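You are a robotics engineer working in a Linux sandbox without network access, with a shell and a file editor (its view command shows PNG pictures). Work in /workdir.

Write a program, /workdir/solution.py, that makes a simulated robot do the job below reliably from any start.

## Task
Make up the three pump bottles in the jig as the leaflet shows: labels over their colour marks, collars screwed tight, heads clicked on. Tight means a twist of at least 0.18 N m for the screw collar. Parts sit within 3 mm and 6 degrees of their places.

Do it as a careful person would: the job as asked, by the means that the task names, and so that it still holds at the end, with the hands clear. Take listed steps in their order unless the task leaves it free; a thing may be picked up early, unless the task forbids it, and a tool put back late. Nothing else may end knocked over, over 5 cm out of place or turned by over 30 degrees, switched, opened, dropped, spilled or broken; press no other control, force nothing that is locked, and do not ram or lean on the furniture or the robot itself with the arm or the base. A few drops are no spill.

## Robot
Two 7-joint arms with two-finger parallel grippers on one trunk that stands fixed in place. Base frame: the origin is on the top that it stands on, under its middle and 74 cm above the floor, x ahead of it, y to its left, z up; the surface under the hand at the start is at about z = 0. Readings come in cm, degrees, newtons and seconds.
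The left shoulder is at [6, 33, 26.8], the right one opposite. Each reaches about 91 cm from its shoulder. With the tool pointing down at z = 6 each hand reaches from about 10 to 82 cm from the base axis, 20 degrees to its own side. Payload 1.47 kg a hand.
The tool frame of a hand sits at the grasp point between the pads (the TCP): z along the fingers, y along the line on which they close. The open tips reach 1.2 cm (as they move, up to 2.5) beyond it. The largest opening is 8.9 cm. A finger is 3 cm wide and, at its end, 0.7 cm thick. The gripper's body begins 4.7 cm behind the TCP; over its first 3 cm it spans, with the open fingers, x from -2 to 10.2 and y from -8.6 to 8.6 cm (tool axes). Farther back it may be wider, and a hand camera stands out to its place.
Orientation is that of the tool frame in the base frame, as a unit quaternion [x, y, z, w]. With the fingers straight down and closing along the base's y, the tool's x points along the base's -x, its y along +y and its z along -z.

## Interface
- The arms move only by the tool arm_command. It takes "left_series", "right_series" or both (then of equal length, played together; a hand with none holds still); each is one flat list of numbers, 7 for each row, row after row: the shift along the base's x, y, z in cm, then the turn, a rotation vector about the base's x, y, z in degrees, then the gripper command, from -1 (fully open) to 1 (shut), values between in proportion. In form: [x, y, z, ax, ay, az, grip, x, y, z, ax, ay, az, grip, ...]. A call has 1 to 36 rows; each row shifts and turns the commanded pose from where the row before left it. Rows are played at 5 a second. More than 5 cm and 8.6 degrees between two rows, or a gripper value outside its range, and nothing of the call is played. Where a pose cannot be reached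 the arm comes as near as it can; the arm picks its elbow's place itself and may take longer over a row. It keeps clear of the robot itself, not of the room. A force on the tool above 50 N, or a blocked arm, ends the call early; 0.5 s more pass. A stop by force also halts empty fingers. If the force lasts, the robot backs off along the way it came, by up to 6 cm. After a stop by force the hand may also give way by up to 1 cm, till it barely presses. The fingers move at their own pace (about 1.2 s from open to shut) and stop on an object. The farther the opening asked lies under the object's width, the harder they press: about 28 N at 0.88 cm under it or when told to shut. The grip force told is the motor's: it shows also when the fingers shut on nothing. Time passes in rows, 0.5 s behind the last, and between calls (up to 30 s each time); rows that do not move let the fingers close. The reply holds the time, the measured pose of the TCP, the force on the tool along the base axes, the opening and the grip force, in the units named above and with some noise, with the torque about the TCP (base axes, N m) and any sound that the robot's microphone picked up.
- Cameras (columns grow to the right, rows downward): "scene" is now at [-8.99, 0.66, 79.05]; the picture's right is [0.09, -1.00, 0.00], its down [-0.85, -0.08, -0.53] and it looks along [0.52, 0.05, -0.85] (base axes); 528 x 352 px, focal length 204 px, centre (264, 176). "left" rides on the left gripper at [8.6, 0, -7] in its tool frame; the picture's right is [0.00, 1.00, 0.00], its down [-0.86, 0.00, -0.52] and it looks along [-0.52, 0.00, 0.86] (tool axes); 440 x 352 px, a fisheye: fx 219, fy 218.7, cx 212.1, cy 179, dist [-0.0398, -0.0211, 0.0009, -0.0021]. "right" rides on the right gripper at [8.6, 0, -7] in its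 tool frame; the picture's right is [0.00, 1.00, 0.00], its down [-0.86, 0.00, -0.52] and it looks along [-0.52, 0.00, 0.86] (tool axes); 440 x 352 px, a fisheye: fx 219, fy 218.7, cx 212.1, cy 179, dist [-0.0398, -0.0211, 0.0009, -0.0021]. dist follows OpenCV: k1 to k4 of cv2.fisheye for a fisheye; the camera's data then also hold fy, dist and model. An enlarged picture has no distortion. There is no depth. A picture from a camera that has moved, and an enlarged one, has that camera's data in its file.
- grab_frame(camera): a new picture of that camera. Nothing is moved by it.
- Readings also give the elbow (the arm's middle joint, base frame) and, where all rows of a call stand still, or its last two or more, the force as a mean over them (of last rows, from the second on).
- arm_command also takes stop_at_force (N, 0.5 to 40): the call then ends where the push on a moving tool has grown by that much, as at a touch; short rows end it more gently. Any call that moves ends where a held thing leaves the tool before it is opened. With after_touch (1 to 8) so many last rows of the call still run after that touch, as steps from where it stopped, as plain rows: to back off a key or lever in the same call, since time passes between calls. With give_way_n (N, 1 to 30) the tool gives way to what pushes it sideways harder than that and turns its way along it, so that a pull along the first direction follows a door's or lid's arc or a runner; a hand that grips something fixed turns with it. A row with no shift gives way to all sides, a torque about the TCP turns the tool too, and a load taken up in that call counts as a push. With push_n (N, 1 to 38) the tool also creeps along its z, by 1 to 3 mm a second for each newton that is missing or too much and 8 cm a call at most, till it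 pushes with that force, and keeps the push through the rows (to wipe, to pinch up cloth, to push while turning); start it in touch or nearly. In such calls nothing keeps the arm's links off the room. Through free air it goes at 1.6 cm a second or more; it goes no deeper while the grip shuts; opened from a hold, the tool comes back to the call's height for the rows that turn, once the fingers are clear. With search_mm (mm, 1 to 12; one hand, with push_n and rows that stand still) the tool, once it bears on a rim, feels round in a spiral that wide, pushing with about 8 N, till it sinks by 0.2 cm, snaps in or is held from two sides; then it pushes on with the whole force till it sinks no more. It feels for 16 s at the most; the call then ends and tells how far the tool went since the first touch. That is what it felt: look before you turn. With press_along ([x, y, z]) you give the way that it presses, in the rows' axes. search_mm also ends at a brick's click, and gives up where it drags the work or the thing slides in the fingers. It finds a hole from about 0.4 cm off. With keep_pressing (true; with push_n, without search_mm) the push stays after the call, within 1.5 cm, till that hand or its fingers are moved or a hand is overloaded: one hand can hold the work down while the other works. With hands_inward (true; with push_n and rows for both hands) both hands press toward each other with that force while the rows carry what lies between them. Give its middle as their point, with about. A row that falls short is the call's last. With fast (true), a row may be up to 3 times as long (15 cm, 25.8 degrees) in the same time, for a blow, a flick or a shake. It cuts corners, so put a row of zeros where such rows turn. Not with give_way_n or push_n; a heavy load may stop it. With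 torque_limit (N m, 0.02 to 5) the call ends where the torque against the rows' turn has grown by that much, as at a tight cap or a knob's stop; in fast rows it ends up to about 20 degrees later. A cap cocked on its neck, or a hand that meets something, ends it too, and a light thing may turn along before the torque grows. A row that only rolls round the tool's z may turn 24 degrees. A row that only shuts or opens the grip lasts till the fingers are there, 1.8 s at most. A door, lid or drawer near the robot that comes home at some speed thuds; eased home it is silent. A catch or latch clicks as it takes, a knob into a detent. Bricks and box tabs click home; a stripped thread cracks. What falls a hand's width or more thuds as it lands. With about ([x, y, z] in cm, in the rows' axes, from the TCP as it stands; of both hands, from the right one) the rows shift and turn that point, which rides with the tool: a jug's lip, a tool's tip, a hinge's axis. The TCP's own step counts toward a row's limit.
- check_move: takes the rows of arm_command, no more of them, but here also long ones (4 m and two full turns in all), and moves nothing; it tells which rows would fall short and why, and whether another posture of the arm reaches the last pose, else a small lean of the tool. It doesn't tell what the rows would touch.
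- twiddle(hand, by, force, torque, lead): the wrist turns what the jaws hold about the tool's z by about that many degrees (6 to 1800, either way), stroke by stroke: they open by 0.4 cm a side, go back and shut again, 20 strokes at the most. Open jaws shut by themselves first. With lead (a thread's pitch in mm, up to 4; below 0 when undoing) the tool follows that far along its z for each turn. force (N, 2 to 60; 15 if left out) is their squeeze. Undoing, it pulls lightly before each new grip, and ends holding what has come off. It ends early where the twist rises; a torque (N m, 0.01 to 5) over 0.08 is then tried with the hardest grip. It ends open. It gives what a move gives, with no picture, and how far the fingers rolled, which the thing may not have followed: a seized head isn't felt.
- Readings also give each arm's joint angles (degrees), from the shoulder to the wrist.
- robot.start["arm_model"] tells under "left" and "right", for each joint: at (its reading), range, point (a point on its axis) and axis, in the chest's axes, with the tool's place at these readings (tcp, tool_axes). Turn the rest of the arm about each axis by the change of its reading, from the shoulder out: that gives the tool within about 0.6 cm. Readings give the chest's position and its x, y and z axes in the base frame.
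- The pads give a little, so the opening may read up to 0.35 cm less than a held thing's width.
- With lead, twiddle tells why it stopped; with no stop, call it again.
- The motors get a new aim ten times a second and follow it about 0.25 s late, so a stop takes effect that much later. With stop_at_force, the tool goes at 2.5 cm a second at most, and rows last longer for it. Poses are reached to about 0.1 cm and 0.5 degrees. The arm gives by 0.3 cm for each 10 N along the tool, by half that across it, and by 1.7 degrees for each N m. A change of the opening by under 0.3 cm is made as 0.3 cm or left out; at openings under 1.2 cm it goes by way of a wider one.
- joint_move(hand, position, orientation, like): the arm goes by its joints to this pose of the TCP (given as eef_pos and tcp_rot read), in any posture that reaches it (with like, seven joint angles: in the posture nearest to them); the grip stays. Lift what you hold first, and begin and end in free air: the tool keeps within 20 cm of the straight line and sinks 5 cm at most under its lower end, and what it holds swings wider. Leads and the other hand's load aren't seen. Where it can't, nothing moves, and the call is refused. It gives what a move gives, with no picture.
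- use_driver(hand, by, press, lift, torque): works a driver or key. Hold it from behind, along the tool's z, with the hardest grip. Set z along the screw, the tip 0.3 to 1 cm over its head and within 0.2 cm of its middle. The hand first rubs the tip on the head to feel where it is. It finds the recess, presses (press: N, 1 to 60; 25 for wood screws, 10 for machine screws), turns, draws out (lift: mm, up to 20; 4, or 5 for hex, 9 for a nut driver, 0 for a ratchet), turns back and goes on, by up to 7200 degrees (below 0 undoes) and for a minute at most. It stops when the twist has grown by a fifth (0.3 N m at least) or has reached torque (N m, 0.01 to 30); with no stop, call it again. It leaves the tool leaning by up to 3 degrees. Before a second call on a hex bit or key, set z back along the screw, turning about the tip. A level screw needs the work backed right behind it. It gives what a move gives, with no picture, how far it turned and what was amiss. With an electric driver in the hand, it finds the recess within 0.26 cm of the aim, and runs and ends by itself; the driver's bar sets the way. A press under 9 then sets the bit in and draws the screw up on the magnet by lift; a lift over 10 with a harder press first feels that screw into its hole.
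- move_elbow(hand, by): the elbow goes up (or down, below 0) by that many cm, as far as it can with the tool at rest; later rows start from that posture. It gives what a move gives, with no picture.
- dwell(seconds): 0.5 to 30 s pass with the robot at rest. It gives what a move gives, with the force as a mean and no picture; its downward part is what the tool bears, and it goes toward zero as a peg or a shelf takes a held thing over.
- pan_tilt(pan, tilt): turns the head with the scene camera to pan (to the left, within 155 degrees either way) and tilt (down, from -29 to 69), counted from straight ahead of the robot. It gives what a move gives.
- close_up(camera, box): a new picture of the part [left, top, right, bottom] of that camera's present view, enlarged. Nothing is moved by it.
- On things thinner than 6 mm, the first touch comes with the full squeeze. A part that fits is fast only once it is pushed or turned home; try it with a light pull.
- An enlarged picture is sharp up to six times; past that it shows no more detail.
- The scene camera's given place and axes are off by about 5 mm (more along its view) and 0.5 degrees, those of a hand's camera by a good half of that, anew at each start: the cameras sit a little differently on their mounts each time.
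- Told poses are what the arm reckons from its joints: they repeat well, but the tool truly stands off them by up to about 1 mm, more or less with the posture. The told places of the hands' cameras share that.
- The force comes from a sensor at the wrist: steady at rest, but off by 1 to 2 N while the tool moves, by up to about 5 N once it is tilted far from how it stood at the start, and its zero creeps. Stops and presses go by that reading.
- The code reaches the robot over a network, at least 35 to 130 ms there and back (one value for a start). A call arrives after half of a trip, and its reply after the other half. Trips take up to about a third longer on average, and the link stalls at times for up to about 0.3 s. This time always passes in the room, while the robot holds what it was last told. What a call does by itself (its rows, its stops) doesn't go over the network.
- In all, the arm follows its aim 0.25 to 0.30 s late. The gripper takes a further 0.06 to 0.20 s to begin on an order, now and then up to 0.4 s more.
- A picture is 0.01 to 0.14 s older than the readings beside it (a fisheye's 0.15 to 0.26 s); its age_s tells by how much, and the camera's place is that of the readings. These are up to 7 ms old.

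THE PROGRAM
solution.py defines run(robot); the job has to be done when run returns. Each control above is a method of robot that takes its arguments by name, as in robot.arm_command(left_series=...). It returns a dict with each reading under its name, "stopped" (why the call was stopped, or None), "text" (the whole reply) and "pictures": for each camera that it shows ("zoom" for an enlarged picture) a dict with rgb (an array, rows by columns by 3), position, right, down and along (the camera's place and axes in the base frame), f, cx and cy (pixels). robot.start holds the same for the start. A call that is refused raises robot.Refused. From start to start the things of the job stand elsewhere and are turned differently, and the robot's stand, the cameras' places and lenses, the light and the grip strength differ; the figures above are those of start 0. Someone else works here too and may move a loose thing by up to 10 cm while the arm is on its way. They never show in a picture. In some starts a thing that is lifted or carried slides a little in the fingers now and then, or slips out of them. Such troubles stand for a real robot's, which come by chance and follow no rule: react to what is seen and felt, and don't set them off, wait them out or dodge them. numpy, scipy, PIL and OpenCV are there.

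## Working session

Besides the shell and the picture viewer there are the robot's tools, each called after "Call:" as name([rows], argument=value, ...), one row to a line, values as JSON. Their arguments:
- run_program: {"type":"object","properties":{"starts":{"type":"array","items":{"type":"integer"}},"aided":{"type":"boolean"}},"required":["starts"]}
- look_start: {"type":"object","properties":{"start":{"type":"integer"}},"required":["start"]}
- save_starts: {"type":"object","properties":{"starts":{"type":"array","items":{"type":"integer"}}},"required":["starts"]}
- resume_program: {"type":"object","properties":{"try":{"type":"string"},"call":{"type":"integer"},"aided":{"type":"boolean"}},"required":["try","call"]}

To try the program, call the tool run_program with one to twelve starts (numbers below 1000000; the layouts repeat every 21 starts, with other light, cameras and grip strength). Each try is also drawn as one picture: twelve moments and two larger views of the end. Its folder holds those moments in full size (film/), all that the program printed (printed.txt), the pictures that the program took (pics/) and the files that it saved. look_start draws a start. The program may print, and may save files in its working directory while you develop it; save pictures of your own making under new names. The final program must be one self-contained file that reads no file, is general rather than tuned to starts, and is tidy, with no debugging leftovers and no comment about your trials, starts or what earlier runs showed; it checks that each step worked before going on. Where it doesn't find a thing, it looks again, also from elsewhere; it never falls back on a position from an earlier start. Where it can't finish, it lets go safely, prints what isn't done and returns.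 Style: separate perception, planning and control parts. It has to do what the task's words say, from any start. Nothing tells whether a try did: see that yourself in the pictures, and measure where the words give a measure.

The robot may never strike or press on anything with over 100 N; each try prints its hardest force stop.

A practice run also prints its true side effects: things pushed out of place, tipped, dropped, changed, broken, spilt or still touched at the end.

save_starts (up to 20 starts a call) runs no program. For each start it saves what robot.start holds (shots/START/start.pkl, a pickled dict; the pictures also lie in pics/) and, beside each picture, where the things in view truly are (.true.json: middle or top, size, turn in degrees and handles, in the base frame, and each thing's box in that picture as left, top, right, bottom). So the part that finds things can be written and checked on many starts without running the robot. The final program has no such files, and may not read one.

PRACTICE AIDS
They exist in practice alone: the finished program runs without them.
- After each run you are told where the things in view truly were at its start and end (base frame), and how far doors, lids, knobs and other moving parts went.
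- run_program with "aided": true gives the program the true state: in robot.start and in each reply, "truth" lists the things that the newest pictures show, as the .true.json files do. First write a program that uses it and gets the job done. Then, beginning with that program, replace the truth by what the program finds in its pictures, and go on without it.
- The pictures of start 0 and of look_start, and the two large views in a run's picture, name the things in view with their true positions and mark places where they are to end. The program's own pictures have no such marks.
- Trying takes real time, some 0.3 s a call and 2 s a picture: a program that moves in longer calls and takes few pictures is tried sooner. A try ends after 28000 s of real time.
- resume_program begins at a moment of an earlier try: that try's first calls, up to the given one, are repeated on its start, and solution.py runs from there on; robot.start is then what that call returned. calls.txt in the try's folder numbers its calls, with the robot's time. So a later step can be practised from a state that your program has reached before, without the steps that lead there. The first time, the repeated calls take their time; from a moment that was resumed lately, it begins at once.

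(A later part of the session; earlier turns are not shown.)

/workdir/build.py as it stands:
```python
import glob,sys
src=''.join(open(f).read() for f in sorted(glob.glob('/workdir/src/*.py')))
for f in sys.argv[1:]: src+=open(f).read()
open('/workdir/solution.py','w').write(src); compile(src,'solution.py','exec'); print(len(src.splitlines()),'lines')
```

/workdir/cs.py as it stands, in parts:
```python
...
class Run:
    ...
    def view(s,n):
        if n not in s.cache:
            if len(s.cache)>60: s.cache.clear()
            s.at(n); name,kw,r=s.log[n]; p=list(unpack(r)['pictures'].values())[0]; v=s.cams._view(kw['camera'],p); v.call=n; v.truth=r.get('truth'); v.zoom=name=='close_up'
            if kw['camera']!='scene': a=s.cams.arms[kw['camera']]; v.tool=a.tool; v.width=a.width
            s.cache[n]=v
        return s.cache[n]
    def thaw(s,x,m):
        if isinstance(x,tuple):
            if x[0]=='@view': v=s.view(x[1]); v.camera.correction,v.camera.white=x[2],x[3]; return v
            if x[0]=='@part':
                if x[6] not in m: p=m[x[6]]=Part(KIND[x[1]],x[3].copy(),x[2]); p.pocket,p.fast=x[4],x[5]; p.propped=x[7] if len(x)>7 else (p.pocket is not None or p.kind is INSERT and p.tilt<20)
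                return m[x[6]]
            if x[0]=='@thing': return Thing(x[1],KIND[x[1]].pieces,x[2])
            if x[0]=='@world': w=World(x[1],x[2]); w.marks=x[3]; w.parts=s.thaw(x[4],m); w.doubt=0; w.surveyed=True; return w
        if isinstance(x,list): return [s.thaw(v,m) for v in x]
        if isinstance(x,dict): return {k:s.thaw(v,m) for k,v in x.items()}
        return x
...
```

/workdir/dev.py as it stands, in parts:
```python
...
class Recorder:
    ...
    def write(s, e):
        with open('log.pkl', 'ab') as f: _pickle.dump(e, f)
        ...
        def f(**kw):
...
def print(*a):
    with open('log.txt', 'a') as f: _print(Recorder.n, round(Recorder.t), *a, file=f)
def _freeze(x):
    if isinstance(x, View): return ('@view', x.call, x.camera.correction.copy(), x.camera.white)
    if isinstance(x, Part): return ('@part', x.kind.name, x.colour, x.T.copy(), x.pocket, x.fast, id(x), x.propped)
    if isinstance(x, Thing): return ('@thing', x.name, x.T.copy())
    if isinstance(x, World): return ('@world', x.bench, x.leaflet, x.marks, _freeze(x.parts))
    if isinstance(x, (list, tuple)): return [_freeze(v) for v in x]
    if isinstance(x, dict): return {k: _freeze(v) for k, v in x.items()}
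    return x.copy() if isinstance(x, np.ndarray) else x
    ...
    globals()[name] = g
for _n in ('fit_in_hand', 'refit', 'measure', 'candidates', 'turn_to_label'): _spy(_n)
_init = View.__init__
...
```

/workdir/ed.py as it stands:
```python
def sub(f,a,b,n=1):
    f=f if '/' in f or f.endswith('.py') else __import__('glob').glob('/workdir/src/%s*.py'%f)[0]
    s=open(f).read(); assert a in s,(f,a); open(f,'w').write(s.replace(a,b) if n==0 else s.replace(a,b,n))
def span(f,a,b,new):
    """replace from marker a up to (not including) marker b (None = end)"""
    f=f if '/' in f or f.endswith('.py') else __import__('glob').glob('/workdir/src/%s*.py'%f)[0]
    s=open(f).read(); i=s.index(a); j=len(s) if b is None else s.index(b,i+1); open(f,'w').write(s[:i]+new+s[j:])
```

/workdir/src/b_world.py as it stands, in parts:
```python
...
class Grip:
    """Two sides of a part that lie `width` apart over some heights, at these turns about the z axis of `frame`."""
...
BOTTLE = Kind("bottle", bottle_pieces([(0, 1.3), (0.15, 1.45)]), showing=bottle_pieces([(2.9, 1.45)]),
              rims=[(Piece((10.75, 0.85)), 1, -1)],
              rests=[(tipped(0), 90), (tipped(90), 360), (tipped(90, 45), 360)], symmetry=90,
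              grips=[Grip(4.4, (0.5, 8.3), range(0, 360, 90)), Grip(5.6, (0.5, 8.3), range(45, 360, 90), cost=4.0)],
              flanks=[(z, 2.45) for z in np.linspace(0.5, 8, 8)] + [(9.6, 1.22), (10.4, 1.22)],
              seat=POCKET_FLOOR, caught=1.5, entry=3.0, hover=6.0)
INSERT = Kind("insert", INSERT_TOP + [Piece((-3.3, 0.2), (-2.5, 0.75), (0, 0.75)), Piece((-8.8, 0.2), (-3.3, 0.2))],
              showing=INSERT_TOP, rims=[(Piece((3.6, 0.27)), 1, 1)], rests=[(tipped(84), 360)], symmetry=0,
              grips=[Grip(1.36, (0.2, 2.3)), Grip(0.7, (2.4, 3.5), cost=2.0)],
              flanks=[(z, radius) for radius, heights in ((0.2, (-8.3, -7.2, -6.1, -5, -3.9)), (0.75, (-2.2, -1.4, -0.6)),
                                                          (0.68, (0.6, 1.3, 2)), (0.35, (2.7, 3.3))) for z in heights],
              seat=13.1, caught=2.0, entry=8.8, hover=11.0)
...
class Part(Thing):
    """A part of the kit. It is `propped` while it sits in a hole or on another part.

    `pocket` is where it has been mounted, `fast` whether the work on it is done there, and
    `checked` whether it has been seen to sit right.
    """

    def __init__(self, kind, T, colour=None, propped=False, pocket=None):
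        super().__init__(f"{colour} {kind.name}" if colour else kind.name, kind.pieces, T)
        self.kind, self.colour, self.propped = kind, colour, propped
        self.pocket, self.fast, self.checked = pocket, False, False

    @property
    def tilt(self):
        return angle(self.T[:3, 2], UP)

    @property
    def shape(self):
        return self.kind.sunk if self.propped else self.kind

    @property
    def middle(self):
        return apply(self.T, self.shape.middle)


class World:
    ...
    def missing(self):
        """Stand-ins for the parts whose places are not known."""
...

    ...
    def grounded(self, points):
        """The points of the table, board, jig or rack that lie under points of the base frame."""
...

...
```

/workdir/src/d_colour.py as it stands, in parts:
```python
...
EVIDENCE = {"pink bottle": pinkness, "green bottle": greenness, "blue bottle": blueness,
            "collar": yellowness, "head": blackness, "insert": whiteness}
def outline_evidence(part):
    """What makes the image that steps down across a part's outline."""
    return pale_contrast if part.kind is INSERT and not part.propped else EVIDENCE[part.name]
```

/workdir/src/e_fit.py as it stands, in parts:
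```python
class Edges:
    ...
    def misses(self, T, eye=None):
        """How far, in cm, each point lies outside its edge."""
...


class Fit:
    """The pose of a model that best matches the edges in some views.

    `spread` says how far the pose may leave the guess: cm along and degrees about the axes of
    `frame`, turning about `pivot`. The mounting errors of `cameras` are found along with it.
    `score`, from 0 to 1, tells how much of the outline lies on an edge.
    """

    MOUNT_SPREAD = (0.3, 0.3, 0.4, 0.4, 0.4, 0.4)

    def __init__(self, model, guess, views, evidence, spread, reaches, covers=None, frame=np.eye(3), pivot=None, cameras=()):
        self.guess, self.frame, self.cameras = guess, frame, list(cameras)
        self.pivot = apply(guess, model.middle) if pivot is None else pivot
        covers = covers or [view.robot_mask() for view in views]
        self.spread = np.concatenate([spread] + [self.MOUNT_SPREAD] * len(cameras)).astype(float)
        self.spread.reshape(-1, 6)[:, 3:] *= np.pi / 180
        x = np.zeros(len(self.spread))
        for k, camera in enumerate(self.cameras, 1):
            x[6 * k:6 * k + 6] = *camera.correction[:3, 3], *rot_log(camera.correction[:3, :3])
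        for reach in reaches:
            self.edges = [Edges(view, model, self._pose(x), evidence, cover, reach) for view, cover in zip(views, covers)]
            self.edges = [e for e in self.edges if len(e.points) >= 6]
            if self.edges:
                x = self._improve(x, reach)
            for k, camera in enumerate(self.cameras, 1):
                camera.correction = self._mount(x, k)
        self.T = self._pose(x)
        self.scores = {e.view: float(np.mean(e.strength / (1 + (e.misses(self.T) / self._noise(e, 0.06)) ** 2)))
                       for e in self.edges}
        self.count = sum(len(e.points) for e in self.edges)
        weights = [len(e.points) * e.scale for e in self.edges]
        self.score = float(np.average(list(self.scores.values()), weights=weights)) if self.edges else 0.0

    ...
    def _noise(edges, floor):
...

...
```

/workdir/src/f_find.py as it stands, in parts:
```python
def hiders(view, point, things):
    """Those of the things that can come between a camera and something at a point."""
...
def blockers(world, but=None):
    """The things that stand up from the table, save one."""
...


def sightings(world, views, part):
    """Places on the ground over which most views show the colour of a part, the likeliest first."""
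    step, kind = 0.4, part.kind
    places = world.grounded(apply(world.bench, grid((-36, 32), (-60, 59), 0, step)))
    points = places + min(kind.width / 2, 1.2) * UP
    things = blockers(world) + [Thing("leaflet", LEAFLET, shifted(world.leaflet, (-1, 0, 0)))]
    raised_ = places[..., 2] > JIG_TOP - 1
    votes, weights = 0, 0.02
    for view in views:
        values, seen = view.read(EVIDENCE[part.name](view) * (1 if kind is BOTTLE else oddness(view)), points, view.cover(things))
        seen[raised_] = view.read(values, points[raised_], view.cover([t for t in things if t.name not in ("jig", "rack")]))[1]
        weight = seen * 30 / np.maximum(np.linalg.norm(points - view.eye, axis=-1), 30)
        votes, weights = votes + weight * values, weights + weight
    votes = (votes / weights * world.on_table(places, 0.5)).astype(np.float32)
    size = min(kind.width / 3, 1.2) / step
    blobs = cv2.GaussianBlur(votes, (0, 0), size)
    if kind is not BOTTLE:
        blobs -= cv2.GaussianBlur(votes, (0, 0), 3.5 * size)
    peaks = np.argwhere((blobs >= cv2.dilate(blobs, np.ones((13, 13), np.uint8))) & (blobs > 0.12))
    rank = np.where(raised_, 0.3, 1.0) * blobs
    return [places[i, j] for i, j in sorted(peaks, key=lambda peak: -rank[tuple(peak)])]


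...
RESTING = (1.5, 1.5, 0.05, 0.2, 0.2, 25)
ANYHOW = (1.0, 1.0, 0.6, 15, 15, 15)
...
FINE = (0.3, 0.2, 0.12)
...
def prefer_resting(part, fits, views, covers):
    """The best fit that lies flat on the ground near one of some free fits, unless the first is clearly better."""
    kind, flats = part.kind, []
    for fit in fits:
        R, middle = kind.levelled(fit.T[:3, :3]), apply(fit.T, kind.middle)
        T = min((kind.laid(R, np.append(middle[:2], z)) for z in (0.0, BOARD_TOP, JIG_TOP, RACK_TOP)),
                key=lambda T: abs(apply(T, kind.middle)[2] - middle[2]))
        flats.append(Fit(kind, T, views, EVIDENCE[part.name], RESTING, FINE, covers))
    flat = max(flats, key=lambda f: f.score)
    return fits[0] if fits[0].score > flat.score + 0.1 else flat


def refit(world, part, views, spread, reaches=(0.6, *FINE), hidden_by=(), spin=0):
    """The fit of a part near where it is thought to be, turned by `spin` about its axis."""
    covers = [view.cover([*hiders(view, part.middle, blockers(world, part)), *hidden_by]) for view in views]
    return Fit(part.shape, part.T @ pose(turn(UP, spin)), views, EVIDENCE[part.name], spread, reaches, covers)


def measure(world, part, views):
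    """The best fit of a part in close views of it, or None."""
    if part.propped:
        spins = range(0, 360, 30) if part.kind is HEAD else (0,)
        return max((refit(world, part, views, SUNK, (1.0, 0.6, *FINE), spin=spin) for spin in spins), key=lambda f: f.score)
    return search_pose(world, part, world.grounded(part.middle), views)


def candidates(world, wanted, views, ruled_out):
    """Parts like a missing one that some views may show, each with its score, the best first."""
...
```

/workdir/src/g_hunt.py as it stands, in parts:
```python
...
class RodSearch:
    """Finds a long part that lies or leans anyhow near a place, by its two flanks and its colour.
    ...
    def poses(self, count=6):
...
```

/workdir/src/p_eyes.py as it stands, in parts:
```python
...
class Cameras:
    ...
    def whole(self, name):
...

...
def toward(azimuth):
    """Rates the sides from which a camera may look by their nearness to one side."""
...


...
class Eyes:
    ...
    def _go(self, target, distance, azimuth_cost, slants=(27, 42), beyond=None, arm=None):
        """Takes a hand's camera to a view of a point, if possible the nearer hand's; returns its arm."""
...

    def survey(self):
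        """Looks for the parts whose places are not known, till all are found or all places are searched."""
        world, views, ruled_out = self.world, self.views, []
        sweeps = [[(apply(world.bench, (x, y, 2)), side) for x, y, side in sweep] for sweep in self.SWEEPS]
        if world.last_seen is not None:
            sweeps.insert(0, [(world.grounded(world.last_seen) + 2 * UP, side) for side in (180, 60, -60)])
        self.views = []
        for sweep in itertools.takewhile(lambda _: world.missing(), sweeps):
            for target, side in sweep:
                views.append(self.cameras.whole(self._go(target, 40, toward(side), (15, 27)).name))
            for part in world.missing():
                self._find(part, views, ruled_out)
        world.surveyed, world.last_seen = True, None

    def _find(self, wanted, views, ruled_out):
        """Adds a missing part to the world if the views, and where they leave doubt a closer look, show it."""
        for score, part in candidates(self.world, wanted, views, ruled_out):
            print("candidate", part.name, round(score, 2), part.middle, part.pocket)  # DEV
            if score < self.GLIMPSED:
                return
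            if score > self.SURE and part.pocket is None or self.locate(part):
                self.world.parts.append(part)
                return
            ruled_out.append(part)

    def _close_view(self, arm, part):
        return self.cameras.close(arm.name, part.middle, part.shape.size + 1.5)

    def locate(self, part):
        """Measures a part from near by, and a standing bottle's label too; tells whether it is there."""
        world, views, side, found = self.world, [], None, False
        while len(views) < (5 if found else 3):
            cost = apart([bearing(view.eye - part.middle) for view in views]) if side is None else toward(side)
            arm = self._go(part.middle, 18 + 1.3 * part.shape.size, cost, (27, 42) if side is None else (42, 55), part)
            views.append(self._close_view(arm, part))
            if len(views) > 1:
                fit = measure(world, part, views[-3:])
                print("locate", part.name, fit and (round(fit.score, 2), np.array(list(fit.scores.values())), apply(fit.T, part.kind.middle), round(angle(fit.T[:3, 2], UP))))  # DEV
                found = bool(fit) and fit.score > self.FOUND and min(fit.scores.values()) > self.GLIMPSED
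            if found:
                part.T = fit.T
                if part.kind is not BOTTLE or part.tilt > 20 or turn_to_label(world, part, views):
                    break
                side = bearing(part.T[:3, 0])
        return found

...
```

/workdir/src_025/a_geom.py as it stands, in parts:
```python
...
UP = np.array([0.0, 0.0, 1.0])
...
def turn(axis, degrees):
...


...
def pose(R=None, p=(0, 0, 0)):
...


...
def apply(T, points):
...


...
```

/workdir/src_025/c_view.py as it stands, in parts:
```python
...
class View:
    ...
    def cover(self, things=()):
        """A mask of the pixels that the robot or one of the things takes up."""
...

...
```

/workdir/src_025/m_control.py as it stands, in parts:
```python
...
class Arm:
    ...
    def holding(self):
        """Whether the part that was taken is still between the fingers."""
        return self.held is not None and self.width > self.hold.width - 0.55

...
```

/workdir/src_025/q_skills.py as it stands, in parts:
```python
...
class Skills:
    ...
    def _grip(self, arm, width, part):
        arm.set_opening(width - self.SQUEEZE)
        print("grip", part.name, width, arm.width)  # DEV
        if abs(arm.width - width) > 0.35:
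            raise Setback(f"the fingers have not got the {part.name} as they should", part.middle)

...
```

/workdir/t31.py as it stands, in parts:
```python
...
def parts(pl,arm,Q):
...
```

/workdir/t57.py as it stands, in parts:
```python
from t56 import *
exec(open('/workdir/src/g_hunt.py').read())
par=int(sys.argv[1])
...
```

```bash
cd /workdir; python3 - <<'E'
from ed import *
open('src/g_hunt.py','a').write('''

def hunt(world, wanted, place, views):
    """Parts like a missing long one that lie or lean anyhow near a place, each with its score, the best first."""
    kind, found = wanted.kind, []
    for T in RodSearch(world, wanted, place, views).poses():
        part = Part(kind, T, wanted.colour)
        part.lodged = True
        fit = max((refit(world, part, views, ANYHOW, (1.6, 0.8, 0.5, *FINE) if kind is BOTTLE else (0.6, *FINE), spin=spin)
                   for spin in np.linspace(0, kind.symmetry, 4 if kind.symmetry else 1, endpoint=False)), key=lambda f: f.score)
        part.T = fit.T
        found.append((fit.score, part))
    return sorted(found, key=lambda item: -item[0])
''')
sub('d_','''    return pale_contrast if part.kind is INSERT and not part.propped else EVIDENCE[part.name]''','''    return pale_contrast if part.kind is INSERT and part.lodged else EVIDENCE[part.name]''')
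sub('e_','''        self.scores = {e.view: float(np.mean(e.strength / (1 + (e.misses(self.T) / self._noise(e, 0.06)) ** 2)))
                       for e in self.edges}
''','''        luck = 0.25 if evidence is pale_contrast else 0.0
        self.scores = {e.view: (np.mean(e.strength / (1 + (e.misses(self.T) / self._noise(e, 0.06)) ** 2)) - luck) / (1 - luck)
                       for e in self.edges}
''')
sub('e_',"`score`, from 0 to 1, tells how much of the outline lies on an edge.","`score`, up to 1, tells how much more of the outline lies on an edge than would by luck.")
sub('b_','''    """A part of the kit. It is `propped` while it sits in a hole or on another part.
''','''    """A part of the kit. It is `propped` while it sits in a hole or on another part, `lodged` while it lies anyhow.
''')
sub('b_',"self.pocket, self.fast, self.checked = pocket, False, False","self.pocket, self.fast, self.checked, self.lodged = pocket, False, False, False")
sub('f_',"part.T @ pose(turn(UP, spin)), views, EVIDENCE[part.name], spread","part.T @ pose(turn(UP, spin)), views, outline_evidence(part), spread")
sub('f_','''    if part.propped:
        spins''','''    if part.lodged:
        covers = [view.cover(hiders(view, part.middle, blockers(world, part))) for view in views]
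        return prefer_resting(part, [refit(world, part, views, ANYHOW)], views, covers)
    if part.propped:
        spins''')
sub('f_',"flats.append(Fit(kind, T, views, EVIDENCE[part.name], RESTING","flats.append(Fit(kind, T, views, outline_evidence(part), RESTING")
sub('f_',"    rank = np.where(raised_, 0.3, 1.0) * blobs\n    return [places[i, j] for i, j in sorted(peaks, key=lambda peak: -rank[tuple(peak)])]","    rank = np.where(raised_, 0.0 if kind is INSERT else 0.3, 1.0) * blobs\n    return [places[i, j] for i, j in sorted(peaks, key=lambda peak: -rank[tuple(peak)]) if rank[i, j]]")
span('p_',"    def survey(self):","    def _close_view",'''    def survey(self):
        """Looks for the parts whose places are not known, till all are found or all places are searched."""
        world, ruled_out = self.world, []
        searches = [functools.partial(self._sweep, sweep) for sweep in self.SWEEPS]
        searches.insert(world.last_seen is None, functools.partial(self._look_round, apply(world.bench, (1, 0, 4))))
        if world.last_seen is not None and math.dist(world.last_seen[:2], world.bench[:2, 3]) > 12:
            searches.insert(0, functools.partial(self._look_round, world.grounded(world.last_seen) + 2 * UP))
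        for search in itertools.takewhile(lambda _: world.missing(), searches):
            search(ruled_out)
        world.surveyed, world.last_seen, self.views = True, None, []

    def _sweep(self, sweep, ruled_out):
        """Looks for the missing parts in wide views of many places."""
        for x, y, side in sweep:
            arm = self._go(apply(self.world.bench, (x, y, 2)), 40, toward(side), (15, 27))
            self.views.append(self.cameras.whole(arm.name))
        for part in self.world.missing():
            self._take_best(candidates(self.world, part, self.views, ruled_out), ruled_out)

    def _look_round(self, place, ruled_out):
        """Looks for the missing parts from all sides of one place, where long ones may have lodged anyhow."""
        world, close = self.world, []
        for side, slants in ((180, (15, 27)), (0, (15, 27)), (90, (5, 15)), (-70, (27, 42))):
            arm = self._go(place, 37, toward(side), slants)
            self.views.append(self.cameras.whole(arm.name))
            close.append(self.cameras.close(arm.name, place, 17))
        for part in world.missing():
            if not (part.kind.long and self._take_best(hunt(world, part, place, close), ruled_out)):
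                self._take_best(candidates(world, part, self.views + close, ruled_out), ruled_out)

    def _take_best(self, found, ruled_out):
        """Adds the best of some scored parts to the world, after a closer look if in doubt; tells whether there was one."""
        for score, part in found:
            print("candidate", part.name, round(score, 2), part.middle, part.pocket, part.lodged)  # DEV
            if score < self.GLIMPSED:
                break
            if score > self.SURE and part.pocket is None or self.locate(part):
                self.world.parts.append(part)
                return True
            ruled_out.append(part)
        return False

''')
sub('p_',"found = bool(fit) and fit.score > self.FOUND and min(fit.scores.values()) > self.GLIMPSED","found = bool(fit) and fit.score > self.FOUND and sum(s > self.GLIMPSED for s in fit.scores.values()) > 1")
sub('b_',"Grip(0.7, (2.4, 3.5), cost=2.0)],","Grip(0.7, (2.4, 3.5), cost=2.0), Grip(1.5, (-2.5, 0), cost=0.5),\n                     Grip(0.4, (-8.8, -3.3), cost=3.0)],")
sub('m_',"self.width > self.hold.width - 0.55","self.width > max(self.hold.width - 0.55, self.hold.width / 2)")
sub('q_',"if abs(arm.width - width) > 0.35:","if abs(arm.width - width) > min(0.35, width / 2):")
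sub('dev.py',"id(x), x.propped)","id(x), x.propped, x.lodged)")
sub('dev.py',"'candidates', 'turn_to_label')","'candidates', 'turn_to_label', 'hunt')")
sub('cs.py',"p.kind is INSERT and p.tilt<20)","p.kind is INSERT and p.tilt<20); p.lodged=len(x)>8 and x[8]")
E
grep -E "Setback|confirm|DROP|plan |locate" runs/025_start81/log.txt | sed -n '/DROP collar/,$p' | head -40 | cut -c1-170; echo; grep -E "Setback|confirm|DROP|plan |locate|##" runs/025_start76/log.txt | sed -n '/^56[0-9] .*DROP/,$p' | head -24| cut -c1-170
```

```text
405 538 DROP collar [50.82 15.42 13.77]
405 538 Setback: test drop 1.
435 578 locate collar (0.86, array([0.84, 0.87]), array([50.83, 15.43,  1.79]), 0)
435 578 plan collar [50.83 15.43  0.89] 0 left cost 1.5 w 3.1 pitch 0 mount
440 588 confirm collar 0.86 [ 0.02 -0.02  0.  ] 0.1 [50.85 15.4   0.89]
473 629 confirm collar 0.7 [-0.03 -0.16  0.02] 0.2 [39.   -4.03 12.52]
493 729 locate collar (0.86, array([0.84, 0.87]), array([ 29.46, -11.17,   1.79]), 0)
493 729 plan collar [ 29.46 -11.17   0.89] 0 left cost 1.7 w 3.1 pitch 0 mount
503 748 confirm collar 0.78 [ 0.07  0.09 -0.  ] 0.1 [ 29.53 -11.07   0.89]
555 806 confirm collar 0.9 [-0.08  0.01  0.02] 0.1 [39.1   4.58 12.52]
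576 910 locate collar (0.82, array([0.79, 0.84]), array([ 34.95, -30.91,   1.83]), 0)
576 910 plan collar [ 34.95 -30.91   0.93] 0 left cost 2.0 w 3.1 pitch 0 mount
587 932 confirm collar 0.73 [ 0.12  0.03 -0.01] 0.1 [ 35.07 -30.88   0.92]
601 950 DROP collar [41.69  9.37 19.47]
601 950 Setback: test drop 2.
634 995 locate collar (0.31, array([0.38, 0.24]), array([ 31.18, -39.79,   0.87]), 98)
637 998 locate collar (0.3, array([0.37, 0.38, 0.15]), array([ 31.58, -39.79,   1.59]), 90)
637 998 Setback: the collar is no longer where it was.
691 1074 locate collar (0.71, array([0.71, 0.71]), array([40.91,  9.08,  6.16]), 0)
691 1074 plan collar [40.91  9.08  5.26] 0 right cost 8.0 w 3.1 pitch 0 stage
699 1102 confirm collar 0.0 [0. 0. 0.] 0.0 [40.91  9.08  5.26]
702 1105 Setback: the collar is not where it was.
742 1160 locate collar (0.25, array([0.33, 0.16]), array([ 30.03, -39.82,   1.59]), 90)
745 1164 locate collar (0.22, array([0.34, 0.17, 0.16]), array([ 30.03, -39.82,   1.59]), 90)
745 1164 Setback: the collar is no longer where it was.
804 1247 locate collar (0.71, array([0.71, 0.71]), array([40.91,  9.11,  6.14]), 0)
804 1247 plan collar [40.91  9.11  5.24] 0 right cost 7.4 w 3.1 pitch 0 stage
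813 1277 confirm collar 0.0 [0. 0. 0.] 0.0 [40.91  9.11  5.24]
816 1280 Setback: the collar is not where it was.
856 1337 locate collar (0.25, array([0.35, 0.15]), array([ 30.05, -39.81,   1.59]), 90)
859 1341 locate collar (0.22, array([0.33, 0.17, 0.18]), array([ 30.05, -39.83,   1.59]), 90)
859 1341 Setback: the collar is no longer where it was.
918 1423 locate collar (0.71, array([0.73, 0.7 ]), array([40.94,  9.14,  6.17]), 0)
918 1423 plan collar [40.94  9.14  5.27] 0 right cost 11.6 w 3.1 pitch 0 stage
926 1453 confirm collar 0.0 [0. 0. 0.] 0.0 [40.94  9.14  5.27]
929 1456 Setback: the collar is not where it was.
968 1509 locate collar (0.7, array([0.67, 0.71]), array([40.98,  9.13,  6.18]), 0)
968 1509 plan collar [40.98  9.13  5.28] 0 right cost 9.4 w 3.1 pitch 0 stage
977 1540 confirm collar 0.0 [0. 0. 0.] 0.0 [40.98  9.13  5.28]
980 1543 Setback: the collar is not where it was.

564 912 DROP collar [ 47.54 -11.1   18.92]
564 912 Setback: test drop 2.
584 942 locate collar (0.54, array([0.53, 0.56]), array([ 45.31, -13.89,   1.84]), 180)
592 952 locate collar (0.58, array([0.59, 0.56]), array([ 45.31, -13.88,   1.77]), 180)
592 952 plan collar [ 45.31 -13.88   2.67] 180 right cost 13.8 w 3.1 pitch 180 stage
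599 970 Setback: the hand met something on its way to the collar.
619 998 locate collar (0.01, array([0.01, 0.01]), array([ 13.67, -12.29,   1.8 ]), 180)
626 1008 locate collar (0.01, array([0.01, 0.02, 0.02]), array([ 13.44, -11.81,   1.8 ]), 180)
626 1008 Setback: the collar is no longer where it was.
650 1047 locate collar (0.05, array([0.05]), array([43.28, 25.08,  1.8 ]), 180)
656 1056 locate collar (0.09, array([0.12, 0.02]), array([44.67, 27.26,  1.8 ]), 180)
663 1064 locate collar (0.06, array([0.06]), array([45.36, 19.29,  1.8 ]), 180)
667 1070 locate collar (0.03, array([0.01, 0.05]), array([43.1, 19.5,  1.8]), 180)
674 1078 locate collar (0.06, array([0.  , 0.09]), array([44.67, 12.22, 11.89]), 90)
678 1085 locate collar (0.05, array([0.01, 0.01, 0.11]), array([45.45, 12.62, 11.89]), 90)
718 1144 locate collar (0.58, array([0.58, 0.58]), array([ 45.34, -13.88,   1.8 ]), 180)
726 1153 locate collar (0.6, array([0.56, 0.64]), array([ 45.34, -13.88,   1.86]), 180)
726 1153 plan collar [ 45.34 -13.88   2.76] 180 right cost 14.3 w 3.1 pitch 180 stage
734 1172 Setback: the hand met something on its way to the collar.
753 1196 locate collar (0.55, array([0.54, 0.55]), array([ 45.32, -13.87,   1.78]), 180)
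761 1206 locate collar (0.63, array([0.7 , 0.56]), array([ 45.32, -13.86,   1.81]), 180)
761 1206 plan collar [ 45.32 -13.86   2.71] 180 right cost 14.2 w 3.1 pitch 180 stage
768 1222 Setback: the hand met something on its way to the collar.
787 1250 locate collar (0.58, array([0.57, 0.58]), array([ 45.33, -13.89,   1.8 ]), 180)
```

```bash
cd /workdir && wc -l src/*.py && python3 build.py dev.py && python3 -c "import solution; print('ok')" && ls runs | tail -30
```

```text
    96 src/a_geom.py
   328 src/b_world.py
   151 src/c_view.py
   130 src/d_colour.py
   170 src/e_fit.py
   205 src/f_find.py
   125 src/g_hunt.py
   102 src/k_kin.py
   281 src/l_plan.py
   285 src/l_reach.py
   203 src/m_control.py
   236 src/p_eyes.py
   210 src/q_skills.py
   179 src/r_job.py
  2701 total
2760 lines
ok
024_start54
024_start56
024_start57
024_start58
024_start60
024_start61
025_start63
025_start64
025_start66
025_start68
025_start70
025_start71
025_start72
025_start73
025_start76
025_start78
025_start80
025_start81
026_start0
026_start1
026_start10
026_start15
026_start17
026_start18
026_start21
026_start22
026_start6
026_start7
026_start8
026_start9
```

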